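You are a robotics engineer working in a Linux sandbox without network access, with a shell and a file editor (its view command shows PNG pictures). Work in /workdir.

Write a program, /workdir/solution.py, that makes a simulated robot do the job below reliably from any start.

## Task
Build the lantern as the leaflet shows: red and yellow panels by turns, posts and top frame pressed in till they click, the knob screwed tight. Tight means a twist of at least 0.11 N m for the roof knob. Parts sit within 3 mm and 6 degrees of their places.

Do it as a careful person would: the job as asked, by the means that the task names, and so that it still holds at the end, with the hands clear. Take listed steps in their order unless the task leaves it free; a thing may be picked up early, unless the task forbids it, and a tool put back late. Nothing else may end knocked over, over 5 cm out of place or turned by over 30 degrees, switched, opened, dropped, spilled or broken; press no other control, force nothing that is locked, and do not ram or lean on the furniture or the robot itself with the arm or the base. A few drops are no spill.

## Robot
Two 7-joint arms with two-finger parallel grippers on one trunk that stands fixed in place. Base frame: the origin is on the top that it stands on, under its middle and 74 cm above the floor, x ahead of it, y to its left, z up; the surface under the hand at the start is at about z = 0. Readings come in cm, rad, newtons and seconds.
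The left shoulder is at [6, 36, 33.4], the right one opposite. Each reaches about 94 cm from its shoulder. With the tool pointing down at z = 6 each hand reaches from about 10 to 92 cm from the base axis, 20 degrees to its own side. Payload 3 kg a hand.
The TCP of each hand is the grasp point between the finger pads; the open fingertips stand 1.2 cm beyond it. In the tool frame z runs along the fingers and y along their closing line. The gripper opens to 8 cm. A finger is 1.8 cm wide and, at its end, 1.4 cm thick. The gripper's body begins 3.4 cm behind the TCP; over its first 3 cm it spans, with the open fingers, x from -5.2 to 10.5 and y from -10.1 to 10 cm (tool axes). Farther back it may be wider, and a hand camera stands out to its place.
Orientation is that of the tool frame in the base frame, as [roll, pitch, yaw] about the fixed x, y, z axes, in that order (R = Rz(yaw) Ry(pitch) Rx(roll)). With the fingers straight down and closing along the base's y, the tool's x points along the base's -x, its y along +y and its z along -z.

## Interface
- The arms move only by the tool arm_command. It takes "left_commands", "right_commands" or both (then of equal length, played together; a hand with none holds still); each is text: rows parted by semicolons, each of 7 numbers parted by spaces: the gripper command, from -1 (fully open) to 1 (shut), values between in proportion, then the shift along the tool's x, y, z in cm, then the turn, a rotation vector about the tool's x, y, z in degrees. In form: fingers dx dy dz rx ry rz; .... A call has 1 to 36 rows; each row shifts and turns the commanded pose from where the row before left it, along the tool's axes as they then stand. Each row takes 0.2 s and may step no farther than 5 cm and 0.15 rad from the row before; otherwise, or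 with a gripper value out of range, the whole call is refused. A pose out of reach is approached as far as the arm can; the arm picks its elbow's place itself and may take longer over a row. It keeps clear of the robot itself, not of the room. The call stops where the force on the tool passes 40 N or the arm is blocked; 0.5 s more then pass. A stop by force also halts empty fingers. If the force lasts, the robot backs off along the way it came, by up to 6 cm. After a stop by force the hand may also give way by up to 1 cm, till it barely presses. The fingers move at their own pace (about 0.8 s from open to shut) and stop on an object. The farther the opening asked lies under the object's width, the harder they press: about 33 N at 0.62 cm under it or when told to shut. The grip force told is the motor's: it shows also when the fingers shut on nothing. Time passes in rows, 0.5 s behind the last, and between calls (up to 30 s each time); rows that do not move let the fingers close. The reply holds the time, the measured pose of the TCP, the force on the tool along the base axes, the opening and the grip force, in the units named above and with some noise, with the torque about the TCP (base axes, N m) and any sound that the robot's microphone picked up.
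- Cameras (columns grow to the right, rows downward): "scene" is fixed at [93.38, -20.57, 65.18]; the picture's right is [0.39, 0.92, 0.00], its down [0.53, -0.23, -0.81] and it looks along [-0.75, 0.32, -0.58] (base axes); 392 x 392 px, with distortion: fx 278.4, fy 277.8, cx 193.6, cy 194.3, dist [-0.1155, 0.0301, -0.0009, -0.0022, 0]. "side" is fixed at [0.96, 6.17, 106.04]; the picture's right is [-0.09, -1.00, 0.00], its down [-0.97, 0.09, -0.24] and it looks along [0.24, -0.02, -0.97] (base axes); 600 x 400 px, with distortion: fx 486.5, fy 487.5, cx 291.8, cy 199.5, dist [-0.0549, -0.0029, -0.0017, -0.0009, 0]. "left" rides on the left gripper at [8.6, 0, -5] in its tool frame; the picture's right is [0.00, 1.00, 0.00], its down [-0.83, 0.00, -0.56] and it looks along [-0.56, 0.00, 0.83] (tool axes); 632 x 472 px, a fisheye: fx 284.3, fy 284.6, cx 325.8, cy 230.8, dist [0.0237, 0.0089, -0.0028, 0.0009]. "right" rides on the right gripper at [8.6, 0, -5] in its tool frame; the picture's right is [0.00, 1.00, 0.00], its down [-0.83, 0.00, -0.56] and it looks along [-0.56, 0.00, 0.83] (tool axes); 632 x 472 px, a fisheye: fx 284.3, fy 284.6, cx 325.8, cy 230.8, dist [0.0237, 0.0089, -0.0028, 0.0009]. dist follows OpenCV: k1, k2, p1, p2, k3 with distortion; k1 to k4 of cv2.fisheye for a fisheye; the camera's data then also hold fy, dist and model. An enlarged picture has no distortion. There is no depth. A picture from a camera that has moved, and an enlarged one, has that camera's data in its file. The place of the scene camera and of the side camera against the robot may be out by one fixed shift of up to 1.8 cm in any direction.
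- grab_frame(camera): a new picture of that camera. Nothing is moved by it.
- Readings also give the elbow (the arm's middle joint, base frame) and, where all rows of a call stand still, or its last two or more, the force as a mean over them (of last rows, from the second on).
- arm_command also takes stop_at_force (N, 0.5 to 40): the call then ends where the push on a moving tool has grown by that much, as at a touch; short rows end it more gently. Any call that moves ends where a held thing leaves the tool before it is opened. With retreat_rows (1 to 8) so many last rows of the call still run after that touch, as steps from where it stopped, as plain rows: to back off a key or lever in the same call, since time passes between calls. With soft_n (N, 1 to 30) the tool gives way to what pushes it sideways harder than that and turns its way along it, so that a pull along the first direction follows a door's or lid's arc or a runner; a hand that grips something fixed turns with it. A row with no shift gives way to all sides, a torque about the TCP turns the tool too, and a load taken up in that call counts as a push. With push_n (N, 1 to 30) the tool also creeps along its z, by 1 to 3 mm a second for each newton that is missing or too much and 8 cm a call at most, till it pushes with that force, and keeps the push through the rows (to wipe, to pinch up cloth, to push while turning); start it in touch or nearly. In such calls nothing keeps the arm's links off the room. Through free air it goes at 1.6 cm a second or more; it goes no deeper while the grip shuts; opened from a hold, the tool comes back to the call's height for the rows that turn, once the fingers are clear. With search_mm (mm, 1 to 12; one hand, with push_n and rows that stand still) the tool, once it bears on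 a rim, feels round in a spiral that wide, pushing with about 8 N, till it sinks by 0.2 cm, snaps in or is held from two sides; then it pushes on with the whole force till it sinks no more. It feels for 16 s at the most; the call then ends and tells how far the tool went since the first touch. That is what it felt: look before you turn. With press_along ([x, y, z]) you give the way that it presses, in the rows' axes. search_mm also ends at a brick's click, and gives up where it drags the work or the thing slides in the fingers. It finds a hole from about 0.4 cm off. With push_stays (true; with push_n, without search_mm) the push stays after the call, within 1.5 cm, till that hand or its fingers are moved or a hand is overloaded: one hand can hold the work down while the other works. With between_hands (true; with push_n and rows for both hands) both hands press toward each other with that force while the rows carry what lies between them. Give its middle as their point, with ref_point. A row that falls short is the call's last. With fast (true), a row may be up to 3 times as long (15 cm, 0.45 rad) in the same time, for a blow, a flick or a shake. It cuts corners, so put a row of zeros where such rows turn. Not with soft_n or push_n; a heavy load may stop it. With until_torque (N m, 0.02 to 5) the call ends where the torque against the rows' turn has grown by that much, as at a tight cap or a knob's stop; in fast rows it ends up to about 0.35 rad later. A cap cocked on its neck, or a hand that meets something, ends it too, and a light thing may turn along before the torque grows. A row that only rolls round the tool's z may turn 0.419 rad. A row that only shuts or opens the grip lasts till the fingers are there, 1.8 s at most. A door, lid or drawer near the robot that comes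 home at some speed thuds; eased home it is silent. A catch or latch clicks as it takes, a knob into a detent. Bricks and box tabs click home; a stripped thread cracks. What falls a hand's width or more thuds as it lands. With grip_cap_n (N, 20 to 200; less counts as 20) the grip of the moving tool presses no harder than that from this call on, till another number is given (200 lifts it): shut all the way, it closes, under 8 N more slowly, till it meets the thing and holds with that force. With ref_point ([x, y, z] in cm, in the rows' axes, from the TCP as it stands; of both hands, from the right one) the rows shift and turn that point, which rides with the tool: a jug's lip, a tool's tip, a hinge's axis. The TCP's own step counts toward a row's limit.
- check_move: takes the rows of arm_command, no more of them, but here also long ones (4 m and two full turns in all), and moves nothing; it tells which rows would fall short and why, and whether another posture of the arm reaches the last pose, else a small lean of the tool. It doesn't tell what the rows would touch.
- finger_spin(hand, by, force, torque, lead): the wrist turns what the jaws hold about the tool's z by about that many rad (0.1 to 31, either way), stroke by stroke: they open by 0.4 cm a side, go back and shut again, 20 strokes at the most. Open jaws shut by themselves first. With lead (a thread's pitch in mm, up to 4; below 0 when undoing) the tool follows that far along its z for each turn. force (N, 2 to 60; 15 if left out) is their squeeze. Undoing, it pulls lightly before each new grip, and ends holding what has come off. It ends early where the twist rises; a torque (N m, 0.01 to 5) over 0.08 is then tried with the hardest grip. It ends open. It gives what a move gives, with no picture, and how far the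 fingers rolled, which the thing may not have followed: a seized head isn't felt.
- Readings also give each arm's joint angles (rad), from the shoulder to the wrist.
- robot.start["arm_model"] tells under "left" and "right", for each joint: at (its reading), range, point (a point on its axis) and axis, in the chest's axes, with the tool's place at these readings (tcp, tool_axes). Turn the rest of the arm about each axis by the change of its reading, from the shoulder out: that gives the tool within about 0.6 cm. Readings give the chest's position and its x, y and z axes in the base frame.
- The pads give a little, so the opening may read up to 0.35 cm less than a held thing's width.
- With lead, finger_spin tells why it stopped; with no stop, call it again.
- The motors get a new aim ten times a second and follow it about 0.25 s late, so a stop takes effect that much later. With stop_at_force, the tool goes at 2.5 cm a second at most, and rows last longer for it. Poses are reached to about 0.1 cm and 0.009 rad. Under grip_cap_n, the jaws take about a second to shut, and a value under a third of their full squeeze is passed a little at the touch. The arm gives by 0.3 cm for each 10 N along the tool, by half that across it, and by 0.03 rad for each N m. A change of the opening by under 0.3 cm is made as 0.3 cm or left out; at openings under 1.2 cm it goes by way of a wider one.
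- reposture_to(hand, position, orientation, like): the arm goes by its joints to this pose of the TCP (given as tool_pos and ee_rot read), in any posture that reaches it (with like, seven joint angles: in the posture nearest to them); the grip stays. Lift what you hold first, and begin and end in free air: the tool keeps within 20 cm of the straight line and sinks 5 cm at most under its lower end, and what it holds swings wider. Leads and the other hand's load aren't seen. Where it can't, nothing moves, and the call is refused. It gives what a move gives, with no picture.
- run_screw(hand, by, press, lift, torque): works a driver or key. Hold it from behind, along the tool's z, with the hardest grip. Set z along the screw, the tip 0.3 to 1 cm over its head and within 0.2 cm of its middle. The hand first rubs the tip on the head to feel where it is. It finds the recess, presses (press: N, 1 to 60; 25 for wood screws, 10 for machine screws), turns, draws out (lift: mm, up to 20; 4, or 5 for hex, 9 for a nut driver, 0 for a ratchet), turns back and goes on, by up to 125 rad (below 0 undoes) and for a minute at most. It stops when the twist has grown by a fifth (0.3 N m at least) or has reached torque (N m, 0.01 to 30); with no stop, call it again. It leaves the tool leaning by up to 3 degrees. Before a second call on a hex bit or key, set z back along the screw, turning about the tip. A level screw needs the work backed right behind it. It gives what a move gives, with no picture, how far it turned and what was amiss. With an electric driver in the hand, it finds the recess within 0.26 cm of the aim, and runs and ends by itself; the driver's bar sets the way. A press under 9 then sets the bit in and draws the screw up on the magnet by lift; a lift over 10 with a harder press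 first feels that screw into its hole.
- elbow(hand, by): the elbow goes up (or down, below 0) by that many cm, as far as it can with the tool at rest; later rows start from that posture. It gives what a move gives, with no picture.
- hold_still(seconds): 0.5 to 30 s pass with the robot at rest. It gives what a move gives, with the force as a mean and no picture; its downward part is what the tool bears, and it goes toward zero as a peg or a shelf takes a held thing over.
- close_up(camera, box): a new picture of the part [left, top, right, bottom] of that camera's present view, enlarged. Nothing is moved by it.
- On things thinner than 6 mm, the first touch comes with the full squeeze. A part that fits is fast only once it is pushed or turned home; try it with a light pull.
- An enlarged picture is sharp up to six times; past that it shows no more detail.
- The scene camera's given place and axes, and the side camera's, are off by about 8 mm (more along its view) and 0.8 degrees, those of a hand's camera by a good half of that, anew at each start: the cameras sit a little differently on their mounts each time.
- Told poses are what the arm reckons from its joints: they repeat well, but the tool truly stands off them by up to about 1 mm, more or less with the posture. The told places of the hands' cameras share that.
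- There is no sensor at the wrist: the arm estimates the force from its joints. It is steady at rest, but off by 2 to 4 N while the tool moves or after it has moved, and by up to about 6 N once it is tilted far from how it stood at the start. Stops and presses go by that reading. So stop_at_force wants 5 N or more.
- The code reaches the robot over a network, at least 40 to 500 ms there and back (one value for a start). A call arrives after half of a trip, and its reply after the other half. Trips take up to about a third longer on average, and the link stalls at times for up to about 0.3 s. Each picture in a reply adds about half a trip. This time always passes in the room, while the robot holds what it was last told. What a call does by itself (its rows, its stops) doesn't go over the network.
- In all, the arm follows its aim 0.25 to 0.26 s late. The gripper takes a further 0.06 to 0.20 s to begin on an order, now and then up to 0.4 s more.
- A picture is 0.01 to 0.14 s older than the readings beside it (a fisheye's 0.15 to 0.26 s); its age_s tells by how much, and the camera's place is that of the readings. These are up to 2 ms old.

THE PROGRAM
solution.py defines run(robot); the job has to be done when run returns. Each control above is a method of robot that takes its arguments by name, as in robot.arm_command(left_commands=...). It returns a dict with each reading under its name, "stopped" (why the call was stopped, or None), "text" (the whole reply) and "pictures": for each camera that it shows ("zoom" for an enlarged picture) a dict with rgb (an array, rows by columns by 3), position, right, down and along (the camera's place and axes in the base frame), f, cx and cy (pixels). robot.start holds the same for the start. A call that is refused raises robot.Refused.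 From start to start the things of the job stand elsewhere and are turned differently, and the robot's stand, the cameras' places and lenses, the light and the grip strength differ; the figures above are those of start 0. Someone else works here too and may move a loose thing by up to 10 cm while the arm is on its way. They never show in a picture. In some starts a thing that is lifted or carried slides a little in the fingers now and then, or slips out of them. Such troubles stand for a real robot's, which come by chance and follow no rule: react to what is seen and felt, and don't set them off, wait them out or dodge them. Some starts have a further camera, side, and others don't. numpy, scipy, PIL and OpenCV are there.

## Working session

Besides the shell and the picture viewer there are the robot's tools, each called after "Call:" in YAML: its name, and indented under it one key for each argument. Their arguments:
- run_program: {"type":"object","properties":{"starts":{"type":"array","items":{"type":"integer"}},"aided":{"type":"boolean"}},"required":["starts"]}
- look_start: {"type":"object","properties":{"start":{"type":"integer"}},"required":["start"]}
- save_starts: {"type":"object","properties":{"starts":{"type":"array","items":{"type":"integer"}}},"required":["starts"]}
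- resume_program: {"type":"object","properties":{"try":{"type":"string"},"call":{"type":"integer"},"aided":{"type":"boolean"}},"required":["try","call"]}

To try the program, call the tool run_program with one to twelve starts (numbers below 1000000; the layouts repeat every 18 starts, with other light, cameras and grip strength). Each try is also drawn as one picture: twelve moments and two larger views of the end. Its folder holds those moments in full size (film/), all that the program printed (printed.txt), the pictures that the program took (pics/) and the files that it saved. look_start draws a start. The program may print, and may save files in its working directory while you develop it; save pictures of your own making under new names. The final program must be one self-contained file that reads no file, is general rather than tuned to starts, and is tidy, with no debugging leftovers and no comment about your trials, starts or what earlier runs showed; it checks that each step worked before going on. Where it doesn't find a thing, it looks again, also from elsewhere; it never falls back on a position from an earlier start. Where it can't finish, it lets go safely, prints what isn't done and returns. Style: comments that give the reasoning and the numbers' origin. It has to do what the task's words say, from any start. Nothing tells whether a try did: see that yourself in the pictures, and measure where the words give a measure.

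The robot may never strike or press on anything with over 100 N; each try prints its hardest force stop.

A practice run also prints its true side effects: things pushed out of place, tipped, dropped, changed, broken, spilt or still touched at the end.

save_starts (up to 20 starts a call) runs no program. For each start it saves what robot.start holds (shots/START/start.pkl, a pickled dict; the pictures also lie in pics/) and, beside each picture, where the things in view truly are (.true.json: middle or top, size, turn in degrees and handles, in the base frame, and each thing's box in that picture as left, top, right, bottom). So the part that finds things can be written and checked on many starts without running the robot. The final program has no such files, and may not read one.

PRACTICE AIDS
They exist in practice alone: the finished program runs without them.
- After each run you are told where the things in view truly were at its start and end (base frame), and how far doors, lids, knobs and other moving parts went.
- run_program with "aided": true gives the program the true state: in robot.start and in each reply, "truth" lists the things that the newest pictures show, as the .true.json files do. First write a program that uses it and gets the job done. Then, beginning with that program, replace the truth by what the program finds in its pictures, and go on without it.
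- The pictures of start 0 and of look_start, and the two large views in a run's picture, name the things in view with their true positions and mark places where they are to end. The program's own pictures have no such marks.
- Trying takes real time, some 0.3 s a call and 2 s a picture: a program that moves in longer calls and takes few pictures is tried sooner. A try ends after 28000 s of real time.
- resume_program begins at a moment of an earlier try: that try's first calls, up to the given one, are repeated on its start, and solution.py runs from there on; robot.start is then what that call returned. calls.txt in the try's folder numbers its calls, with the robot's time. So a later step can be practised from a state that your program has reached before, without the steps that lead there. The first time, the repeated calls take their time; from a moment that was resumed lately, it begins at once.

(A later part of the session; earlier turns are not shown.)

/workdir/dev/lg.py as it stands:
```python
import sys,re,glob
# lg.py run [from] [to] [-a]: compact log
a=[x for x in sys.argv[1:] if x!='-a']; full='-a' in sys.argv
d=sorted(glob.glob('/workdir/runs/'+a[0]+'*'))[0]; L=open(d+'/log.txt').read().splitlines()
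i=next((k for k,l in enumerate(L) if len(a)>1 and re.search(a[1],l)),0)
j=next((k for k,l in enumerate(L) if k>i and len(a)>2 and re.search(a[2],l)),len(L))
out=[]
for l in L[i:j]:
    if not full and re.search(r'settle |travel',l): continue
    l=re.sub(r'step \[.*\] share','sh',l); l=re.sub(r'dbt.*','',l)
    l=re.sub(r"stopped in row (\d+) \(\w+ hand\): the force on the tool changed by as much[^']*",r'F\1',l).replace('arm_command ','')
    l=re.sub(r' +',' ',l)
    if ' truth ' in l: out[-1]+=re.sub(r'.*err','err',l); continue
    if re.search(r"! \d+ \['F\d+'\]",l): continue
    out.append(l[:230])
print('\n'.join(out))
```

```bash
cd /workdir; python3 dev/lg.py 037_start105 "===== top frame" | cut -c1-220 | head -90
```

```text
 829 ===== top frame (43.76 15.56 0.60 T0.0 y45.4) 970.4 call 574
 829 twisted [-0.188 -0.059 0.998 2.587 0.086 0.586 -0.679]
 832 UNTWIST right (42.01 -4.31 40.06 t0.1 h-146 y46) [ 0.702 -0.25 0.019 2.168 0.005 1.222 -0.082]
 837 seek top frame (43.82 15.24 0.60 T0.0 y48.0) 0.909
 845 seek top frame (43.58 15.25 0.60 T0.0 y45.4) 0.951
 846 fit#72 top frame framed (43.76 15.57 0.62 T0.1 y44.9) sh 0.97 n313 
 847 identify top frame (43.76 15.57 0.62 T0.1 y44.9) 0.966 0.94 #72
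 853 WAY 0.7 left (43.76 15.57 4.32 t0.1 h4 y-0) -> (36.52 -4.39 16.19 t0.1 h135 y36) True 2.2
 857 fit#73 top frame (43.77 15.68 0.61 T0.1 y44.9) sh 0.86 n133 
 861 gripped top frame 2.1 [-0.017 -0. 0.036]
 867 fit#74 top frame framed (27.83 7.73 17.53 T0.4 y81.3) sh 0.84 n104 
 869 fit#75 lantern (36.42 -4.23 0.02 T0.1 y21.2) sh 0.57 n173 
 880 touch 0.164 [0. 0.] [ 0.089 -0.108] [-0.1 -2.7 0.4]
 882 ! 615 ['heard: snap', 'F1']
 883 pressed -0.356 [ 0.089 -0.068] [ 2.5 -3.5 0.6] 7
 886 ===== roof (31.64 -29.21 0.60 T0.0 y-5.8) 1041.0 call 619
 887 twisted [-0.709 -0.325 1.616 2.328 0.436 0.846 1.241]
 891 UNTWIST left (42.02 -4.25 40.00 t0.0 h37 y-53) [ 0.796 -0.065 0.044 1.967 0.003 1.237 -0.091]
 895 seek roof (31.00 -29.24 0.60 T0.0 y-12.3) 0.894
 909 seek roof (31.09 -28.67 0.60 T0.0 y29.2) 0.908
 911 fit#76 roof framed (31.29 -28.72 0.70 T0.7 y-7.0) sh 0.58 n168 
 911 fit#77 roof framed (31.30 -28.67 1.08 T3.6 y34.5) sh 0.96 n279 
 911 identify roof (31.30 -28.67 1.08 T3.6 y34.5) 0.962 0.9 #77
 917 WAY 1.9 left (31.59 -28.67 5.67 t3.6 h-0 y-176) -> (36.41 -4.22 18.22 t0.1 h144 y36) True 3.0
 924 fit#78 roof (31.25 -28.66 1.11 T3.8 y34.6) sh 0.99 n136 
 935 gripped roof 2.9 [-0.032 -0. 0.091]
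 948 fit#79 roof framed (27.48 8.11 22.84 T0.4 y-113.8) sh 0.73 n98 
 967 fit#80 roof framed (27.47 8.12 22.84 T0.4 y-113.8) sh 0.82 n160 
 967 fit#81 roof framed (27.47 8.12 22.84 T0.5 y-113.6) sh 0.82 n160 
 967 fit#82 roof framed (27.47 8.13 22.84 T0.4 y-113.7) sh 0.84 n164 
 969 fit#83 lantern (36.40 -4.21 -0.02 T0.1 y21.6) sh 0.71 n73 
 986 touch 0.014 [0. 0.] [ 0.034 -0.027] [ 3. -2.3 -2.2]
 991 fit#84 roof (36.50 -4.14 13.57 T0.4 y-113.4) sh 0.93 n128 
 991 ===== knob (14.14 -25.31 1.28 t90.0 h-118 y62) 1161.0 call 687
 991 twisted [-0.272 -0.091 1.189 2.33 0.127 0.836 1.471]
 993 UNTWIST left (42.00 -4.29 39.97 t0.2 h-114 y-53) [ 0.742 -0.063 0.099 1.967 0.003 1.239 -0.087]
1000 seek knob (14.73 -24.75 0.00 T0.0 y-12.3) 0.714
1003 twisted [-0.134 0.351 1.246 2.224 -0.319 0.506 -3.416]
1008 UNTWIST left (41.99 -17.84 39.98 t0.1 h-81 y-64) [ 0.942 0.283 0.045 1.518 -0.012 1.342 -0.134]
1013 seek knob (14.54 -24.66 0.00 T0.0 y-16.0) 0.716
1015 fit#85 knob framed (14.40 -25.70 1.26 t90.0 h-106 y74) sh 0.98 n126 
1015 identify knob (14.40 -25.70 1.26 t90.0 h-106 y74) 0.977 0.943 #85
1027 WAY 13.5 left (14.80 -24.31 1.62 t25.0 h74 y-106) -> (39.84 44.96 1.78 t45.0 h15 y15) False 2.55
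1032 fit#86 knob (14.41 -25.72 1.26 t90.0 h-106 y74) sh 0.86 n42 
1036 gripped knob 2.52 [-0.048 -0. -0.017]
1045 fit#87 knob framed (40.16 44.92 2.74 T20.1 y-165.1) sh 0.93 n27 
1051 touch 0.006 [0. 0.] [-0.043 0.034] [ 1.8 -0.4 1. ]
1054 ===== knob (40.00 45.00 0.29 T20.0 y-165.0) 1238.6 call 730
1062 seek knob (39.74 45.26 0.00 T0.0 y-10.5) 0.714
1064 twisted [ 0.417 -0.089 -0.665 2.69 -0.164 0.785 -3.246]
1069 UNTWIST left (42.02 44.82 40.01 t0.2 h6 y14) [-0.232 -0.592 -0.007 2.463 -0.003 1.274 0.01 ]
1072 seek knob (39.90 45.23 0.00 T0.0 y-9.5) 0.748
1074 fit#88 knob framed (39.97 45.07 -0.02 T0.0 y4.0) sh 0.99 n92 
1074 identify knob (39.97 45.07 -0.02 T0.0 y4.0) 0.989 0.877 #88
1075 WAY 0.9 left (39.98 45.07 1.43 t0.0 h-5 y-11) -> (36.40 -4.19 20.27 t0.1 h95 y-113) True 2.55
1078 fit#89 knob (39.91 45.05 -0.03 T0.0 y4.0) sh 0.92 n47 
1081 gripped knob 2.52 [ 0.026 0. -0.004]
1087 fit#90 knob framed (36.44 -4.16 21.30 T0.3 y-98.3) sh 0.75 n30 
1100 fit#91 knob framed (36.43 -4.14 21.31 T0.3 y-98.3) sh 0.67 n50 
1100 fit#92 knob framed (36.45 -4.11 21.32 T1.3 y-98.2) sh 0.70 n54 
1100 fit#93 knob framed (36.21 -4.79 20.74 T2.1 y-98.3) sh 0.32 n35 
1102 fit#94 lantern (36.44 -4.21 -0.00 T0.1 y21.6) sh 0.95 n133 
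1108 touch -0.008 [0. 0.] [ 0.085 -0.007] [-1.8 -2. 1.7]
1120 stroke 109.313 103.591 0.0 None (36.53 -4.33 20.23 t0.1 h-26 y142) [ 0. 0.08 -0.02] [ 5.1 -4.8 7.1] 2.52 []
1129 regrip (36.52 -4.26 20.23 t0.2 h-138 y15) 2.52
1156 stroke 237.942 230.1 103.591 None (36.50 -4.25 20.14 t0.2 h116 y144) [-0.05 0.2 -0.01] [-1.2 -4.8 8.7] 2.52 []
1163 regrip (36.55 -4.25 20.16 t0.0 h104 y14) 2.48
1193 stroke 237.312 229.699 333.691 None (36.47 -4.20 20.03 t0.4 h108 y144) [ 0.25 0.04 -0.11] [-4.3 -5. 11.6] 2.48 []
1202 regrip (36.47 -4.22 20.08 t0.1 h-76 y14) 2.52
1238 stroke 237.197 229.985 563.389 None (36.59 -4.26 19.99 t0.4 h95 y143) [ 0.18 0.23 -0.03] [-2.2 -0.7 11.4] 2.52 []
1245 regrip (36.50 -4.24 20.05 t0.2 h104 y14) 2.52
1268 stroke 237.713 229.412 793.375 None (36.54 -4.24 19.97 t0.4 h-168 y143) [-0.11 -0.1 -0.2 ] [-1.6 -0.3 9.5] 2.52 []
1275 regrip (36.50 -4.23 19.97 t0.1 h-25 y13) 2.48
1289 stroke 236.796 229.985 1022.787 None (36.56 -4.23 19.89 t0.6 h111 y142) [ 0.22 0.18 -0.07] [-3.2 -6.3 9. ] 2.48 []
1295 regrip (36.54 -4.20 19.86 t0.1 h2 y14) 2.52
1310 stroke 237.197 229.699 1252.772 None (36.54 -4.23 19.79 t0.2 h131 y142) [ 0.08 0.17 -0.1 ] [-2.3 3.6 9.4] 2.52 []
1319 regrip (36.50 -4.23 19.85 t0.3 h-149 y13) 2.52
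1360 stroke 237.598 230.157 1482.471 None (36.56 -4.25 19.75 t0.3 h33 y143) [ 0.07 0.06 -0.06] [ 1.7 -4.2 11.5] 2.52 []
1368 regrip (36.53 -4.22 19.75 t0.1 h30 y14) 2.48
1409 stroke 237.312 229.412 1712.628 None (36.52 -4.24 19.63 t0.6 h123 y143) [ 0.12 0.18 -0.03] [-0.8 -1.5 13.7] 2.48 []
1419 regrip (36.47 -4.24 19.65 t0.3 h103 y13) 2.52
1449 stroke 236.739 228.897 1942.04 None (36.60 -4.25 19.56 t0.2 h-165 y142) [0.03 0.13 0.07] [-4.1 -2.1 8.6] 2.52 []
1457 regrip (36.55 -4.22 19.61 t0.3 h-5 y13) 2.52
1459 ! 848 ['stopped in row 3 (left hand): the torque grew by the amount asked; the commanded pose is now the measured one']
1459 stroke 235.994 2.75 2170.937 stopped in row 3 ( (36.56 -4.22 19.57 t0.2 h38 y10) [ 0. 0. -0.04] [-0.6 -1.4 0.2] 2.5 []
1462 regrip (36.50 -4.21 19.73 t0.2 h6 y15) 2.52
1464 ! 853 ['stopped in row 4 (left hand): the torque grew by the amount asked; the commanded pose is now the measured one']
1464 stroke 238.114 10.084 2173.687 stopped in row 4 ( (36.53 -4.15 19.60 t0.2 h-154 y4) [ 0.1 0.02 -0.18] [-0.8 -0.9 -0.5] 2.48 []
1471 regrip (36.43 -4.19 19.62 t0.3 h-148 y14) 2.52
1474 ! 862 ['stopped in row 5 (left hand): the torque grew by the amount asked; the commanded pose is now the measured one']
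```

```bash
cd /workdir; python3 dev/lg.py 037_start100 | cut -c1-260 | tail -60
```

```text
1080 ! 989 ["left hand out of reach, approached as far as the arm can: row 1 (row 1: the arm would meet the robot's body; s"]
1080 UNTWIST left (32.03 40.54 15.01 t0.4 h-104 y-91) [-1.098 -1.185 1.34 3.032 1.297 1.208 -2.574]
1080 twisted [-1.098 -1.185 1.34 3.032 1.297 1.208 -2.574]
1081 ! 992 ["left hand out of reach, approached as far as the arm can: row 1 (row 1: the arm would meet the robot's body; s"]
1081 UNTWIST left (32.03 40.54 15.01 t0.4 h-104 y-91) [-1.098 -1.185 1.34 3.032 1.297 1.208 -2.574]
1082 twisted [-1.098 -1.185 1.34 3.032 1.297 1.208 -2.574]
1082 ! 995 ["left hand out of reach, approached as far as the arm can: row 1 (row 1: the arm would meet the robot's body; s"]
1082 UNTWIST left (32.03 40.54 15.01 t0.4 h-104 y-91) [-1.098 -1.185 1.34 3.032 1.297 1.208 -2.574]
1083 twisted [-1.098 -1.185 1.34 3.032 1.297 1.208 -2.574]
1084 ! 998 ["left hand out of reach, approached as far as the arm can: row 1 (row 1: the arm would meet the robot's body; s"]
1084 UNTWIST left (32.03 40.54 15.01 t0.4 h-104 y-91) [-1.098 -1.185 1.34 3.032 1.297 1.208 -2.574]
1084 twisted [-1.098 -1.185 1.34 3.032 1.297 1.208 -2.574]
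1085 ! 1001 ["left hand out of reach, approached as far as the arm can: row 1 (row 1: the arm would meet the robot's body; s"]
1085 UNTWIST left (32.03 40.54 15.01 t0.4 h-104 y-91) [-1.098 -1.185 1.34 3.032 1.297 1.208 -2.574]
1086 twisted [-1.098 -1.185 1.34 3.032 1.297 1.208 -2.574]
1087 ! 1004 ["left hand out of reach, approached as far as the arm can: row 1 (row 1: the arm would meet the robot's body; s"]
1087 UNTWIST left (32.03 40.54 15.01 t0.4 h-104 y-91) [-1.098 -1.185 1.34 3.032 1.297 1.208 -2.574]
1087 SETBACK no place to look from
1087 ===== yellow panel (31.85 40.54 0.60 T0.1 y90.0) 1222.5 call 1005
1087 twisted [-1.098 -1.185 1.34 3.032 1.297 1.208 -2.574]
1088 ! 1007 ["left hand out of reach, approached as far as the arm can: row 1 (row 1: the arm would meet the robot's body; s"]
1088 UNTWIST left (32.03 40.54 15.01 t0.4 h-104 y-91) [-1.098 -1.185 1.34 3.032 1.297 1.208 -2.574]
1089 twisted [-1.098 -1.185 1.34 3.032 1.297 1.208 -2.574]
1090 ! 1010 ["left hand out of reach, approached as far as the arm can: row 1 (row 1: the arm would meet the robot's body; s"]
1090 UNTWIST left (32.03 40.54 15.01 t0.4 h-104 y-91) [-1.098 -1.185 1.34 3.032 1.297 1.208 -2.574]
1090 twisted [-1.098 -1.185 1.34 3.032 1.297 1.208 -2.574]
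1091 ! 1013 ["left hand out of reach, approached as far as the arm can: row 1 (row 1: the arm would meet the robot's body; s"]
1091 UNTWIST left (32.03 40.54 15.01 t0.4 h-104 y-91) [-1.098 -1.185 1.34 3.032 1.297 1.208 -2.574]
1092 twisted [-1.098 -1.185 1.34 3.032 1.297 1.208 -2.574]
1092 ! 1016 ["left hand out of reach, approached as far as the arm can: row 1 (row 1: the arm would meet the robot's body; s"]
1092 UNTWIST left (32.02 40.54 15.01 t0.4 h-104 y-91) [-1.098 -1.185 1.34 3.032 1.297 1.208 -2.574]
1093 twisted [-1.098 -1.185 1.34 3.032 1.297 1.208 -2.574]
1094 ! 1019 ["left hand out of reach, approached as far as the arm can: row 1 (row 1: the arm would meet the robot's body; s"]
1094 UNTWIST left (32.03 40.54 15.01 t0.4 h-104 y-91) [-1.098 -1.185 1.34 3.032 1.297 1.208 -2.574]
1094 twisted [-1.098 -1.185 1.34 3.032 1.297 1.208 -2.574]
1095 ! 1022 ["left hand out of reach, approached as far as the arm can: row 1 (row 1: the arm would meet the robot's body; s"]
1095 UNTWIST left (32.03 40.54 15.01 t0.4 h-104 y-91) [-1.098 -1.185 1.34 3.032 1.297 1.208 -2.574]
1095 twisted [-1.098 -1.185 1.34 3.032 1.297 1.208 -2.574]
1096 ! 1025 ["left hand out of reach, approached as far as the arm can: row 1 (row 1: the arm would meet the robot's body; s"]
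1096 UNTWIST left (32.02 40.54 15.01 t0.4 h-104 y-91) [-1.098 -1.185 1.34 3.032 1.297 1.208 -2.574]
1096 twisted [-1.098 -1.185 1.34 3.032 1.297 1.208 -2.574]
1097 ! 1028 ["left hand out of reach, approached as far as the arm can: row 1 (row 1: the arm would meet the robot's body; s"]
1097 UNTWIST left (32.03 40.54 15.01 t0.4 h-104 y-91) [-1.098 -1.185 1.34 3.032 1.297 1.208 -2.574]
1098 twisted [-1.098 -1.185 1.34 3.032 1.297 1.208 -2.574]
1098 ! 1031 ["left hand out of reach, approached as far as the arm can: row 1 (row 1: the arm would meet the robot's body; s"]
1099 UNTWIST left (32.03 40.54 15.01 t0.4 h-104 y-91) [-1.098 -1.185 1.34 3.032 1.297 1.208 -2.574]
1099 twisted [-1.098 -1.185 1.34 3.032 1.297 1.208 -2.574]
1100 ! 1034 ["left hand out of reach, approached as far as the arm can: row 1 (row 1: the arm would meet the robot's body; s"]
1100 UNTWIST left (32.03 40.54 15.01 t0.4 h-104 y-91) [-1.098 -1.185 1.34 3.032 1.297 1.208 -2.574]
1100 twisted [-1.098 -1.185 1.34 3.032 1.297 1.208 -2.574]
1101 ! 1037 ["left hand out of reach, approached as far as the arm can: row 1 (row 1: the arm would meet the robot's body; s"]
1101 UNTWIST left (32.02 40.54 15.01 t0.4 h-104 y-91) [-1.098 -1.185 1.34 3.032 1.297 1.208 -2.574]
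1102 twisted [-1.098 -1.185 1.34 3.032 1.297 1.208 -2.574]
1102 ! 1040 ["left hand out of reach, approached as far as the arm can: row 1 (row 1: the arm would meet the robot's body; s"]
1102 UNTWIST left (32.03 40.54 15.01 t0.4 h-104 y-91) [-1.098 -1.185 1.34 3.032 1.297 1.208 -2.574]
1103 SETBACK no place to look from
1103 ! 1043 ["left hand out of reach, approached as far as the arm can: row 1 (row 1: the arm would meet the robot's body; s"]
1104 REPOSTURE left hand would fall short: row 1, 2, 3 (row 1: the arm would meet the robot's body; short by 11.0 cm and 0.0 rad; another posture of the arm reaches the last pose)
1105 ! 1046 ["left hand out of reach, approached as far as the arm can: row 1 (row 1: the arm would meet the robot's body; s"]
1105 UNTWIST left (32.03 40.54 15.01 t0.4 h-104 y-91) [-1.098 -1.185 1.34 3.032 1.297 1.208 -2.574]
```

```bash
cd /workdir; python3 dev/lg.py 037_start100 | cut -c1-260 | grep -n "" | awk -F: '$1>0' | grep -v "fit#" | grep -n -m1 "31.85 40.54" ; python3 dev/lg.py 037_start100 | cut -c1-260 | grep -v "fit#" | grep -B14 -A24 -m1 "32.03 40.54 15.0"
```

```text
129:202: 892 ===== yellow panel (31.85 40.54 0.60 T0.1 y90.0) 981.2 call 573
 859 UNTWIST left (31.92 40.57 13.35 t0.1 h-101 y-90) [-1.133 -1.185 1.428 3.03 1.382 1.201 -2.58 ]
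 864 SETBACK the left arm didn't get through
 865 ! 550 ["left hand out of reach, approached as far as the arm can: row 1 (row 1: the arm would meet the robot's body; s"]
 868 ! 553 ["left hand out of reach, approached as far as the arm can: row 1 (row 1: the arm would meet the robot's body; s"]
 870 ! 554 ["left hand out of reach, approached as far as the arm can: row 1 (row 1: the arm would meet the robot's body; s"]
 870 ! 555 ["left hand out of reach, approached as far as the arm can: row 1 (row 1: the arm would meet the robot's body; s"]
 871 ! 556 ["left hand out of reach, approached as far as the arm can: row 1 (row 1: the arm would meet the robot's body; s"]
 879 touch 1.539 [0. 0.] [0.054 0.073] [-0.8 -0.9 0.4]
 883 touch 1.589 [0. 0.13] [0.024 0.013] [-1.8 -0.3 0.6]
 887 touch -0.011 [ 0. -0.13] [-0.066 0.033] [-2.8 2.2 2.5]
 892 ! 573 ["left hand out of reach, approached as far as the arm can: row 1 (row 1: the arm would meet the robot's body; s"]
 892 ===== yellow panel (31.85 40.54 0.60 T0.1 y90.0) 981.2 call 573
 892 twisted [-1.098 -1.187 1.34 3.032 1.297 1.208 -2.574]
 893 ! 575 ["left hand out of reach, approached as far as the arm can: row 1 (row 1: the arm would meet the robot's body; s"]
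 893 UNTWIST left (32.03 40.54 15.01 t0.4 h-104 y-91) [-1.098 -1.185 1.34 3.032 1.297 1.208 -2.574]
 894 twisted [-1.098 -1.185 1.34 3.032 1.297 1.208 -2.574]
 895 ! 578 ["left hand out of reach, approached as far as the arm can: row 1 (row 1: the arm would meet the robot's body; s"]
 895 UNTWIST left (32.03 40.54 15.01 t0.4 h-104 y-91) [-1.098 -1.185 1.34 3.032 1.297 1.208 -2.574]
 895 twisted [-1.098 -1.185 1.34 3.032 1.297 1.208 -2.574]
 896 ! 581 ["left hand out of reach, approached as far as the arm can: row 1 (row 1: the arm would meet the robot's body; s"]
 896 UNTWIST left (32.02 40.54 15.01 t0.4 h-104 y-91) [-1.098 -1.185 1.34 3.032 1.297 1.208 -2.574]
 896 twisted [-1.098 -1.185 1.34 3.032 1.297 1.208 -2.574]
 897 ! 584 ["left hand out of reach, approached as far as the arm can: row 1 (row 1: the arm would meet the robot's body; s"]
 897 UNTWIST left (32.03 40.54 15.01 t0.4 h-104 y-91) [-1.098 -1.185 1.34 3.032 1.297 1.208 -2.574]
 897 twisted [-1.098 -1.185 1.34 3.032 1.297 1.208 -2.574]
 898 ! 587 ["left hand out of reach, approached as far as the arm can: row 1 (row 1: the arm would meet the robot's body; s"]
 898 UNTWIST left (32.03 40.54 15.01 t0.4 h-104 y-91) [-1.098 -1.185 1.34 3.032 1.297 1.208 -2.574]
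 899 twisted [-1.098 -1.185 1.34 3.032 1.297 1.208 -2.574]
 899 ! 590 ["left hand out of reach, approached as far as the arm can: row 1 (row 1: the arm would meet the robot's body; s"]
 899 UNTWIST left (32.03 40.54 15.01 t0.4 h-104 y-91) [-1.098 -1.185 1.34 3.032 1.297 1.208 -2.574]
 900 twisted [-1.098 -1.185 1.34 3.032 1.297 1.208 -2.574]
 901 ! 593 ["left hand out of reach, approached as far as the arm can: row 1 (row 1: the arm would meet the robot's body; s"]
 901 UNTWIST left (32.03 40.54 15.01 t0.4 h-104 y-91) [-1.098 -1.185 1.34 3.032 1.297 1.208 -2.574]
 901 twisted [-1.098 -1.185 1.34 3.032 1.297 1.208 -2.574]
 902 ! 596 ["left hand out of reach, approached as far as the arm can: row 1 (row 1: the arm would meet the robot's body; s"]
 902 UNTWIST left (32.03 40.54 15.01 t0.4 h-104 y-91) [-1.098 -1.185 1.34 3.032 1.297 1.208 -2.574]
 902 twisted [-1.098 -1.185 1.34 3.032 1.297 1.208 -2.574]
 903 ! 599 ["left hand out of reach, approached as far as the arm can: row 1 (row 1: the arm would meet the robot's body; s"]
 903 UNTWIST left (32.03 40.54 15.01 t0.4 h-104 y-91) [-1.098 -1.185 1.34 3.032 1.297 1.208 -2.574]
```

```bash
cd /workdir; python3 dev/lg.py 037_start105 "===== top frame" | cut -c1-220 | tail -12; cat runs/037_start105/printed.txt; python3 dev/lg.py 037_start105 | grep lantern | cut -c1-120 | tail -32
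```

```text
1489 ! 873 ['stopped in row 4 (left hand): the torque grew by the amount asked; the commanded pose is now the measured one']
1489 stroke 237.942 15.126 2203.023 stopped in row 4 ( (36.48 -4.19 19.51 t0.2 h8 y-1) [-0.03 0.25 -0.2 ] [ 0.4 2.4 -1.1] 2.48 []
1495 regrip (36.53 -4.16 19.64 t0.2 h55 y14) 2.52
1499 ! 878 ['stopped in row 4 (left hand): the torque grew by the amount asked; the commanded pose is now the measured one']
1499 stroke 237.827 14.84 2218.149 stopped in row 4 ( (36.51 -4.17 19.51 t0.2 h89 y-1) [ 0.09 -0.07 -0.07] [-0.1 0.6 -0.7] 2.48 []
1506 regrip (36.51 -4.17 19.62 t0.3 h-75 y15) 2.52
1509 ! 887 ['stopped in row 3 (left hand): the torque grew by the amount asked; the commanded pose is now the measured one']
1509 stroke 238.801 1.604 2232.988 stopped in row 3 ( (36.51 -4.17 19.52 t0.1 h-150 y13) [ 0.13 0.11 -0.07] [ 0.2 1.4 -0.2] 2.52 []
1514 regrip (36.50 -4.18 19.62 t0.1 h-150 y14) 2.52
1516 ! 892 ['stopped in row 4 (left hand): the torque grew by the amount asked; the commanded pose is now the measured one']
1516 stroke 237.713 10.485 2234.593 stopped in row 4 ( (36.48 -4.23 19.51 t0.0 h-87 y3) [0.14 0.16 0.01] [-0.4 -0.6 2.4] 2.48 []
1520 stroke 227.228 20.225 2245.078 None (36.57 -4.31 19.47 t0.0 h73 y-17) [0.08 0.25 0.17] [ 0.2 -1.9 6.7] 2.56 []
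Trying again: the right arm didn't get through.
The lantern is built.
 39 found lantern (36.53 -4.98 0.00 T0.0 y18.6) 0.884
 87 found lantern (36.40 -4.62 0.00 T0.0 y21.9) 0.902
 158 fit#16 lantern (36.50 -4.74 0.01 T0.0 y21.6) sh 0.91 n149 
 239 fit#24 lantern (36.45 -4.75 0.03 T0.0 y21.6) sh 0.98 n181 
 281 fit#28 lantern (36.54 -4.79 -0.00 T0.1 y21.6) sh 0.89 n178 
 320 fit#31 lantern (36.50 -4.70 0.04 T0.1 y21.5) sh 0.92 n275 
 356 fit#34 lantern (36.50 -4.71 0.05 T0.1 y21.5) sh 0.87 n279 
 393 fit#37 lantern (36.56 -4.76 0.00 T0.1 y22.0) sh 0.80 n315 
 428 fit#40 lantern (36.53 -4.80 0.06 T0.1 y21.9) sh 0.86 n535 
 484 fit#46 lantern (36.48 -4.41 0.06 T0.2 y21.1) sh 0.80 n507 
 520 fit#49 lantern (36.58 -4.28 0.02 T0.1 y21.1) sh 0.85 n694 
 590 fit#54 lantern (36.52 -4.36 0.05 T0.1 y20.8) sh 0.82 n335 
 652 fit#58 lantern (36.52 -4.23 0.06 T0.1 y21.1) sh 0.80 n303 
 695 fit#62 lantern (36.54 -4.25 0.06 T0.2 y21.0) sh 0.71 n282 
 747 fit#66 lantern (36.53 -4.28 0.08 T0.0 y21.0) sh 0.78 n291 
 802 fit#70 lantern (36.54 -4.41 0.09 T0.1 y21.1) sh 0.67 n254 
 869 fit#75 lantern (36.42 -4.23 0.02 T0.1 y21.2) sh 0.57 n173 
 969 fit#83 lantern (36.40 -4.21 -0.02 T0.1 y21.6) sh 0.71 n73 
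1102 fit#94 lantern (36.44 -4.21 -0.00 T0.1 y21.6) sh 0.95 n133 
```

```bash
cd /workdir; grep -n "=====" runs/037_start100/log.txt | head -30 | cut -c1-150; awk '$1>=800 && $1<=866' runs/037_start100/log.txt | cut -c1-250 | grep -v settle | head -70
```

```text
42:  99 ===== candle holder (31.85 52.39 0.00 T0.0 y13.9) 121.8 call 71
72: 181 ===== candle (57.22 30.15 0.00 T0.0 y-5.6) 211.2 call 121
110: 251 ===== post (38.25 -31.26 0.60 T0.0 y89.8) 287.6 call 167
129: 296 ===== post (34.05 -31.25 0.60 T0.0 y89.8) 338.0 call 196
150: 347 ===== post (29.85 -31.24 0.60 T0.0 y89.8) 395.8 call 229
166: 395 ===== post (25.65 -31.23 0.60 T0.0 y89.8) 442.9 call 253
179: 430 ===== post (21.45 -31.21 0.60 T0.0 y89.8) 480.0 call 273
201: 477 ===== post (17.25 -31.20 0.60 T0.0 y89.8) 533.9 call 304
221: 531 ===== red panel (36.21 40.51 0.60 T0.0 y90.2) 591.8 call 333
240: 584 ===== red panel (23.61 40.47 0.60 T0.0 y90.2) 645.8 call 364
262: 627 ===== red panel (36.18 40.55 0.60 T0.0 y89.8) 694.3 call 392
280: 674 ===== red panel (19.41 40.46 0.60 T0.0 y90.2) 746.2 call 420
310: 729 ===== red panel (36.07 40.60 0.60 T0.0 y89.7) 808.8 call 459
329: 780 ===== yellow panel (40.41 40.52 0.60 T0.0 y90.2) 859.8 call 488
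352: 832 ===== yellow panel (32.01 40.50 0.60 T0.0 y90.2) 916.0 call 521
393: 892 ===== yellow panel (31.85 40.54 0.60 T0.1 y90.0) 981.2 call 573
431: 907 ===== yellow panel (31.85 40.54 0.60 T0.1 y90.0) 1001.2 call 609
469: 921 ===== yellow panel (31.85 40.54 0.60 T0.1 y90.0) 1021.1 call 645
507: 937 ===== yellow panel (31.85 40.54 0.60 T0.1 y90.0) 1041.3 call 681
545: 956 ===== yellow panel (31.85 40.54 0.60 T0.1 y90.0) 1061.3 call 717
583: 971 ===== yellow panel (31.85 40.54 0.60 T0.1 y90.0) 1081.5 call 753
621: 987 ===== yellow panel (31.85 40.54 0.60 T0.1 y90.0) 1101.7 call 789
659:1002 ===== yellow panel (31.85 40.54 0.60 T0.1 y90.0) 1121.7 call 825
697:1021 ===== yellow panel (31.85 40.54 0.60 T0.1 y90.0) 1141.7 call 861
735:1037 ===== yellow panel (31.85 40.54 0.60 T0.1 y90.0) 1162.1 call 897
773:1053 ===== yellow panel (31.85 40.54 0.60 T0.1 y90.0) 1182.2 call 933
811:1070 ===== yellow panel (31.85 40.54 0.60 T0.1 y90.0) 1202.4 call 969
849:1087 ===== yellow panel (31.85 40.54 0.60 T0.1 y90.0) 1222.5 call 1005
 803 travel left (39.45 4.97 25.19 t0.2 h-71 y-86) [-0.047  0.056  0.148 -0.001 -0.001  0.002] None via z25
 805   fit#69 yellow panel framed (39.42 5.01 16.10 T0.3 y94.6) step [-0.01 -0.04  0.  ] [ 0.1 -0.  -0.9] share 1.00 n46 dbt [0.1  0.04 0.1 ]
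 807   fit#70 lantern  (30.22 4.44 0.05 T0.2 y33.8) step [-0.05  0.01  0.01] [-0.1 -0.   0. ] share 0.72 n273 dbt [0.03 0.03 0.03]
 822    ! 514 arm_command ['stopped in row 1 (left hand): the force on the tool changed by as much as was asked; the commanded pose now li']
 822  touch -0.058 [0. 0.] [ 0.053 -0.002] [-1.2 -0.3  0.1]
 832   fit#71 yellow panel  (35.37 4.82 1.20 T1.4 y93.6) step [ 0.04  0.03 -0.06] [-1.5  0.1 -0.2] share 0.98 n43 dbt [0.06 0.03 0.08]
 832 ===== yellow panel (32.01 40.50 0.60 T0.0 y90.2) 916.0 call 521
 838  way? 5.2 right (32.01 40.50 10.20 t10.0 h-90 y90) -> (27.93 -0.25 10.84 t10.1 h-27 y154) False right hand would fall short: row 9 (row 9: the arm would meet the other arm; short by 5.5 cm and 0.0 rad; no clear posture reaches the last pose from
 839 WAY 5.2 left (32.01 40.50 9.50 t0.0 h90 y-90) -> (27.93 -0.25 10.14 t0.2 h-78 y-26) True 0.3
 844 travel left (37.01 40.51 16.50 t0.0 h90 y-90) [-0.007  0.014 -0.02  -0.002  0.001 -0.002] None via z38
 846   fit#72 yellow panel  (31.85 40.54 0.60 T0.1 y90.0) step [ 0.04  0.16 -0.  ] [ 0.1 -0.  -0.2] share 1.00 n50 dbt [0.08 0.06 0.05]
 849    ! 533 arm_command ["left hand out of reach, approached as far as the arm can: row 1 (row 1: the arm would meet the robot's body; s"]
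 852 gripped yellow panel 0.25 [-0.034 -0.     0.02 ]
 856 REPOSTURE left hand would fall short: row 1, 2, 3, 4, 5, 6 (row 1: the arm would meet the robot's body; short by 12.7 cm and 0.0 rad; another posture of the arm reaches the last pose)
 859    ! 544 arm_command ["left hand out of reach, approached as far as the arm can: row 1 (row 1: the arm would meet the robot's body; s"]
 859 UNTWIST left (31.92 40.57 13.35 t0.1 h-101 y-90) [-1.133 -1.185  1.428  3.03   1.382  1.201 -2.58 ]
 864 travel left (26.13 -3.82 25.16 t0.2 h-78 y-26) [ -5.79  -44.39   11.814   0.001  -0.002   1.108] out of reach via z25
 864 SETBACK the left arm didn't get through
 865    ! 550 arm_command ["left hand out of reach, approached as far as the arm can: row 1 (row 1: the arm would meet the robot's body; s"]
```

```bash
cd /workdir; for d in runs/03[3-7]_*; do echo -n "$d: "; grep " stroke " $d/log.txt 2>/dev/null | awk '{printf "%s%.0f ", ($6=="stopped"?"*":""), $4}'; echo; done
```

```text
runs/033_start1: 
runs/033_start2: 
runs/033_start3: 
runs/033_start4: 
runs/034_start37: 
runs/034_start38: 
runs/034_start40: 
runs/034_start41: 
runs/034_start43: 218 206 *190 216 217 225 225 225 *88 *84 *225 *3 *20 *2 *3 20 
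runs/034_start44: 
runs/034_start46: 
runs/034_start48: 133 231 231 *31 231 231 230 *157 231 230 230 *7 *14 *15 *18 *5 *15 *5 *13 *14 *15 *15 *14 *16 *18 *4 *6 20 
runs/034_start49: 111 *72 229 230 *84 230 *77 230 230 229 230 *217 *28 *0 *0 21 
runs/034_start51: 
runs/035_start54: 193 *21 221 214 *149 *107 222 215 217 223 216 *100 *17 *1 *1 20 
runs/035_start64: 135 215 216 215 215 215 215 216 217 216 *27 *11 *3 19 
runs/035_start83: 
runs/035_start89: 
runs/036_start56: 112 231 231 231 231 231 231 *20 *4 231 231 *186 *3 *5 21 
runs/036_start58: 
runs/036_start59: 
runs/036_start69: 
runs/037_start100: 
runs/037_start101: 233 228 229 228 *30 228 227 228 227 228 *157 *177 *1 *0 20 
runs/037_start104: 183 224 224 225 223 216 217 224 216 *170 *3 *8 20 
runs/037_start105: 104 230 230 230 229 230 230 230 229 229 *3 *10 *18 *2 *15 *15 *2 *10 20 
runs/037_start107: 
runs/037_start108: 128 215 223 216 216 223 217 224 223 216 *16 *2 *2 20 
```

```bash
cd /workdir; cat src/3_kinds*
```

```text
# ------------------------------------------------------------------------------------------------
# The things on the table. All sizes were measured in enlarged pictures. Each thing's frame has its
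# origin in the middle of its foot, z up, and x through a corner or along the width.
# ------------------------------------------------------------------------------------------------

def band(radius, low, high, eye, contrast):
    """The two borders of a painted band round a cylinder, on the side that faces the eye."""
    facing = circle(1, 0, 24) @ unit(eye * [1, 1, 0]) > 0.4
    return joined([chosen(ring(radius, height, contrast, 24)._replace(across=np.tile(way * UP, (24, 1))), facing)
                   for height, way in ((low, -1), (high, 1))])


def discs(radii, height, size):
    """Rings of spheres that fill a flat round body."""
    return np.vstack([balls(circle(r, height, max(1, int(4.5 * r / size))), size) for r in radii])


def column(radius, low, high):
    return balls(lattice([0], [0], np.linspace(low, high, 2 + int((high - low) / radius))), radius)


def rectangle(half_x, half_y, height, count):
    run = np.linspace(-1, 1, count)
    return np.vstack([lattice(run * half_x, [-half_y, half_y], [height]),
                      lattice([-half_x, half_x], run * half_y, [height])])


def lying(axis_height, slope=0.0):
    """The rest pose of a round part on its side, its foot's middle at the given height."""
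    return shift(0, 0, axis_height) @ turn("y", 90 + slope)


def upside_down(height):
    return shift(0, 0, height) @ turn("y", 180)


STANDING = np.eye(4)
ALL_ROUND = tuple(range(0, 360, 15))

# A place to take a part: a frame on it with y along the closing line, the part's width there, the
# turns of that frame about the part's axis that are as good, and how much the grip is disliked.
Grip = namedtuple("Grip", "frame width spins cost")

# How a part goes home: how far it sinks from the first touch, the height above its seat from which
# it is aimed, the push (N), and whether it clicks.
Fitting = namedtuple("Fitting", "depth hover force clicks")


def grips(heights, width, spins=ALL_ROUND, cost=0.0):
    """The first height is the best. Higher ones hold less deep, but keep the hand farther from what is below."""
    return [Grip(shift(0, 0, height), width, spins, cost + np.clip(2 * (height - heights[0]), 0, 3)
                 + 0.3 * max(0, heights[0] - height)) for height in heights]


class Kind:
    """marks: (colour, +1 or -1, points) where a colour should or should not show.
    colours: all that it shows, so that no other thing is found in it.
    rests: the poses in which it can lie on a flat top. period: its symmetry about z (0: round).
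    twins: turns that leave its colours where they are, so that only its edges tell them apart.
    spare_grips: further places to take it once it has fallen."""
    colours = ("red", "brown", "gold", "amber", "straw")
    rests, twins, spare_grips = (STANDING,), (), []
    period = 0
    signed = True       # whether its edges have a known bright side

    @property
    def middle(self):
        return self.spheres[:, :3].mean(0)

    @property
    def small(self):
        """Small parts may land in any of several ways."""
        return len(self.rests) > 1

    def centred(self, rest):
        """The rest pose with the part's middle over the origin."""
        return shift(*-apply(rest, self.middle[None])[0, :2]) @ rest

    def outline(self, eye):
        """The edges that show from the eye, all in the kind's own frame."""
        raise NotImplementedError

    def facing(self, poses, eyes):
        """How well it shows from the eye: 1, or down to 0 for a flat thing that is seen edge-on."""
        return 1.0


class Tray(Kind):
    name, period = "tray", 180
    half, floor = (14.0, 14.25), 0.6
    marks = [("blue", 1, np.vstack([rectangle(13.5, 13.75, 0.9, 7), rectangle(11.5, 11.75, 0.6, 4)])),
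             ("blue", -1, rectangle(14.7, 14.95, 0.9, 7))]
    spheres = balls(rectangle(13.8, 14.05, 1.15, 41), 0.4)


class Leaflet(Kind):
    """The board leans back at 57 degrees. Its frame lies under its top edge, x toward its back."""
    name, period = "leaflet", 360
    board = shift(-17.2) @ turn("y", -57)
    marks = [("pale", 1, apply(board, np.vstack([lattice([0.8, 30.7], np.linspace(-20, 20, 7), [0]),
                                                 lattice(np.linspace(3, 28, 5), [-20.3, 20.3], [0])]))),
             ("pale", -1, apply(board, np.vstack([lattice([-1.2], np.linspace(-20, 20, 9), [0]),
                                                  lattice([1, 4, 7], [-23, 23], [0])])))]
    spheres = balls(np.vstack([apply(board, lattice(np.linspace(1, 30.5, 15), np.linspace(-20, 20, 19), [-0.8])),
                               lattice(np.arange(-15, 2, 2.2), np.linspace(-20, 20, 19), [-1.0])]), 1.5)


class Base(Kind):
    name, period, colours = "base", 60, ("brown", "amber")
    top = 2.4
    marks = [("brown", 1, np.vstack([circle(3.8, 2.4, 6), circle(7.2, 2.2, 6), circle(6.2, 2.2, 6, 30)])),
             ("brown", -1, np.vstack([circle(9.6, 0.6, 6), circle(8.4, 0.6, 6, 30)])),
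             ("blue", -1, circle(3.2, 2.4, 6, 30))]
    spheres = discs([3.5, 5.4, 7.0], 1.2, 1.15)
    # The dark insides of the holes and slots begin below the 0.15 cm chamfers.
    openings = sixfold(moved_edges(shift(6), ring(0.41, 2.25, OFF_DARK, 12)),
                       *(moved_edges(turn("z", 30), line([5.196 + 0.18 * side, -1.9, 2.25],
                                                         [5.196 + 0.18 * side, 1.9, 2.25],
                                                         [side, 0, 0], OFF_DARK, 7)) for side in (-1, 1)))

    def outline(self, eye):
        return joined([self.openings, silhouette([(8.5, 0), (8.5, 1.1), (7.85, 1.11), (7.85, 2.3)], eye, OFF_WARM,
                                                 hexagon=True)])


class Holder(Kind):
    name, rests, twins = "candle holder", (STANDING, lying(2.25)), (upside_down(2.8),)
    marks = [("gold", 1, np.vstack([circle(1.9, 2.5, 8), circle(1.9, 0.3, 8)])),
             ("gold", -1, np.vstack([circle(3.4, 1.4, 10)]))]
    spheres = np.vstack([discs([1.55], z, 0.7) for z in (0.7, 1.4, 2.1)])
    # The fingertips have to stay above the base, so the low grips serve only to move or turn it.
    grips = grips([2.6, 1.4, 0.4], 4.5) + grips([3.0], 4.5, cost=2.2)
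    fitting = Fitting(1.2, 3.5, 10, False)

    def outline(self, eye):
        outside = silhouette([(2.15, 0), (2.25, 0.1), (2.25, 2.8)], eye, OFF_GOLD)
        return joined([outside, ring(1.89, 2.7, OFF_DARK, 30)]) if eye[2] > 4 else outside


class Candle(Kind):
    name, rests, signed = "candle", (STANDING, lying(1.8)), False
    # The body hardly differs from the table in colour, so the small flame has to give it away.
    marks = [("amber", 1, lattice([0], [0], [5.5, 5.9])),
             ("amber", -1, np.vstack([circle(1.4, 5.0, 8), circle(1.2, 1.0, 4)]))]
    spheres = np.vstack([discs([1.1], z, 0.7) for z in (0.7, 1.8, 3.0, 4.1)] + [column(0.45, 5.2, 6.6)])
    grips, spare_grips = grips([4.05, 4.6], 3.6), grips([2.5, 1.0], 3.6, cost=1.0)
    fitting = Fitting(2.5, 5.5, 12, False)

    def outline(self, eye):
        return silhouette([(1.7, 0), (1.8, 0.1), (1.8, 5.0)], eye, (-0.4, 0.2, 1.2))


class Post(Kind):
    name, rests, twins = "post", (STANDING, lying(0.6)), (upside_down(12.4),)
    marks = [("red", 1, lattice([0], [0], np.linspace(2.6, 9.6, 8))),
             ("red", -1, np.vstack([circle(1.3, z, 4) for z in (3, 6, 9)])),
             ("red", -1, lattice([0], [0], [0.3, 11.9]))]
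    spheres = np.vstack([column(0.6, 1.8, 10.6), column(0.4, 0.4, 1.0), column(0.3, 11.4, 11.8)])
    grips, spare_grips = grips([9.4, 10.0, 10.6], 1.2), grips([7.5, 5.0, 2.2], 1.2, cost=2.0)
    fitting = Fitting(1.2, 4.2, 22, True)   # it snaps at 13 to 15 N

    def outline(self, eye):
        whole = silhouette([(0.6, 1.2), (0.6, 11.2), (0.3, 11.21), (0.3, 11.85), (0.15, 12.1)], eye, OFF_RED)
        return joined([whole._replace(contrast=np.where(whole.points[:, 2:] > 11.205, OFF_GOLD, OFF_RED)),
                       band(0.62, 1.75, 2.1, eye, ONTO_RED), band(0.62, 10.25, 10.6, eye, ONTO_RED)])


class Panel(Kind):
    period = 180
    rests, twins = (STANDING, lying(0.15) @ turn("z", 90), lying(2.2)), (upside_down(12.1),)
    spheres = balls(lattice(np.linspace(-1.85, 1.85, 6), [0], np.linspace(0.35, 10.65, 15)), 0.35)
    # Only a grip on its faces fits between the posts. It is aimed from above their tops.
    spare_grips = grips([6.5, 4.0, 1.5], 0.3, (0, 180), 2.0) + grips([8.3, 7.0, 5.5, 4.0, 2.5, 1.0], 4.4, (90, 270), 3.0)
    grips = grips([8.9, 9.6, 10.3], 0.3, (0, 180)) + grips([9.6, 10.3, 11.0], 4.4, (90, 270), 2.0)
    fitting = Fitting(1.2, 15.0, 12, False)

    def __init__(self, name, colour):
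        self.name = name
        self.marks = [(colour, 1, lattice([-1.4, 1.4], [0], np.linspace(2.2, 9.9, 6))),
                      (colour, -1, np.vstack([lattice([-2.6, 2.6], [0], [3, 6, 9]),
                                              lattice([-1, 1], [0], [0.6, 11.5])]))]

    def facing(self, poses, eyes):
        sight = unit(eyes - poses[..., :3, 3] - 5.5 * poses[..., :3, 2])
        return np.clip((np.abs((sight * poses[..., :3, 1]).sum(-1)) - 0.1) / 0.25, 0, 1)

    def outline(self, eye):
        if abs(eye[1]) > 1.5:
            # The painted field in its dark rim shows the same whatever stands behind the panel.
            # The rim is wider at the foot, which tells the two ends apart.
            y, onto_rim = 0.15 * np.sign(eye[1]), (-0.8, -0.2, 0.0)
            return joined([line([x, y, 1.8], [x, y, 10.4], [x, 0, 0], onto_rim, 20) for x in (-1.94, 1.94)]
                          + [line([-1.6, y, 1.45], [1.6, y, 1.45], -UP, onto_rim, 10),
                             line([-1.6, y, 10.72], [1.6, y, 10.72], UP, onto_rim, 10),
                             line([-1.8, y * np.sign(eye[2]), 0], [1.8, y * np.sign(eye[2]), 0], -UP, OFF_DARK_RIM, 14)])
        # Held by its faces, it shows its own hand's camera only the near side of its rim.
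        x = 2.2 * np.sign(eye[0])
        return joined([line([x, y, 0.3], [x, y, 10.7], [0, y, 0], OFF_DARK_RIM, 18) for y in (-0.15, 0.15)]
                      + [line([x, -0.05, 0], [x, 0.05, 0], -UP, OFF_DARK_RIM, 10)])


class Frame(Kind):
    name, period, colours = "top frame", 60, ("brown", "gold", "amber")
    marks = [("brown", 1, np.vstack([circle(6.9, 0.8, 6), circle(5.5, 0.8, 6, 30)])),
             ("brown", -1, np.vstack([circle(8.6, 0.6, 6), circle(7.6, 0.6, 6, 30)])),
             ("brown", -1, circle(3.1, 0.7, 6, 30))]
    spheres = np.vstack([balls(sixfold(*(line([r, 0, 0.6], [r * 0.58, r * 0.72, 0.6], UP, UP, 6) for r in (5.7, 6.9)),
                                       line([1.6, 0, 0.6], [4.8, 0, 0.6], UP, UP, 4)).points, 0.6),
                         column(1.1, 1.1, 2.2), column(0.3, 3.4, 6.5)])
    grips, fitting = grips([3.7], 2.2), Fitting(1.0, 3.0, 35, True)
    holes = sixfold(moved_edges(shift(6), ring(0.35, 1.2, OFF_DARK, 12)))

    def outline(self, eye):
        return joined([self.holes, silhouette([(7.6, 0), (7.6, 1.2)], eye, OFF_WARM, hexagon=True),
                       silhouette([(0.3, 3.6), (0.3, 6.8)], eye, OFF_GOLD)])


class Roof(Kind):
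    name = "roof"
    marks = [("red", 1, np.vstack([circle(7.4, 0.6, 10), circle(4.0, 1.5, 6)])),
             ("red", -1, circle(9.6, 0.3, 12))]
    spheres = np.vstack([discs([r], z, size) for r, z, size in
                         ((8.0, 0.3, 0.5), (7.0, 0.2, 0.6), (5.8, 0.3, 0.7), (4.4, 0.6, 0.9), (2.6, 1.0, 1.3),
                          (0.8, 2.6, 0.7), (0.8, 3.9, 0.7))])
    grips, fitting = grips([4.6], 3.0), Fitting(3.0, 7.5, 15, False)

    def outline(self, eye):
        return joined([silhouette([(8.6, 0), (8.6, 0.35)], eye, OFF_WARM), ring(0.35, 4.6, OFF_DARK, 16),
                       silhouette([(1.5, 3.2), (1.5, 4.6)], eye, (0.3, -1.0, 0.6))])      # gold on red


class Knob(Kind):
    name, rests = "knob", (STANDING, lying(1.28))
    profile = [(0.86, 0), (1.28, 0.3), (1.28, 1.6), (0.5, 2.33), (0.75, 2.75), (0.63, 3.23), (0.02, 3.8)]
    marks = [("gold", 1, np.vstack([circle(0.9, 0.5, 4), circle(0.9, 1.4, 4, 45), lattice([0], [0], [2.4, 2.8, 3.2])])),
             ("gold", -1, np.vstack([circle(2.1, 1.0, 6), circle(1.4, 3.0, 6), lattice([0], [0], [-0.8, 4.4])]))]
    spheres = np.vstack([discs([0.68], z, 0.6) for z in (0.6, 1.3)] + [column(0.7, 2.4, 3.0)])
    # A lying knob can also be taken from foot to tip, where its sides can't be reached.
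    grips = grips([1.45, 1.9], 2.55) + [Grip(shift(0, 0, 1.9) @ turn("y", -90) @ turn("z", yaw), 3.8, (0,), 3.0)
                                        for yaw in (-90, 90)]
    fitting = Fitting(0.36, 2.5, 6, False)

    def outline(self, eye):
        return silhouette(self.profile, eye, OFF_GOLD)


TRAY, LEAFLET, BASE, HOLDER, CANDLE, POST = Tray(), Leaflet(), Base(), Holder(), Candle(), Post()
RED, YELLOW = Panel("red panel", "red"), Panel("yellow panel", "straw")
FRAME, ROOF, KNOB = Frame(), Roof(), Knob()

# The parts in the leaflet's order, with their seats on the base. The knob's is where its thread starts.
HOLES = [turn("z", 60 * k) @ shift(6, 0, 1.2) for k in range(6)]
SLOTS = [turn("z", 30 + 60 * k) @ shift(5.196, 0, 1.2) @ turn("z", 90) for k in range(6)]
STEPS = [(HOLDER, [shift(0, 0, 1.2)]), (CANDLE, [shift(0, 0, 1.5)]), (POST, HOLES), (RED, SLOTS[0::2]),
         (YELLOW, SLOTS[1::2]), (FRAME, [shift(0, 0, 12.4)]), (ROOF, [shift(0, 0, 13.6)]),
         (KNOB, [shift(0, 0, 18.84)])]


class Upper(Kind):
    """A part whose foot is hidden up to some height."""

    def __init__(self, kind, height):
        self.kind, self.height, self.name, self.signed = kind, height, kind.name, kind.signed

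    def outline(self, eye):
        whole = self.kind.outline(eye)
        return chosen(whole, whole.points[:, 2] >= self.height)


class Lantern(Kind):
    """The lantern as far as it is built; its parts are (kind, seat) pairs, the base first."""
    name, period = "lantern", 60

    def __init__(self, parts=((BASE, STANDING),)):
        self.parts = parts
        self.spheres = np.vstack([moved_balls(seat, kind.spheres) for kind, seat in parts])
        # Seen from above, the highest of the wide parts hides all under it.
        top, seat = [part for part in parts if part[0] in (BASE, FRAME, ROOF)][-1]
        self.marks = [(colour, sign, apply(seat, points)) for colour, sign, points in top.marks]
        self.shown = [(top, seat)]
        if top is BASE:
            # Against the red panels, only the posts' tops stand out.
            post = Upper(POST, 9.0) if parts[-1][0] in (RED, YELLOW) else POST
            self.shown += [(post, seat) for kind, seat in parts if kind is POST]

    def has(self, kind, seat):
        return any(other is kind and length(place[:3, 3] - seat[:3, 3]) < 1 for other, place in self.parts)

    def outline(self, eye):
        return joined([moved_edges(seat, kind.outline(apply(inverse(seat), eye[None])[0]))
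                       for kind, seat in self.shown])
```

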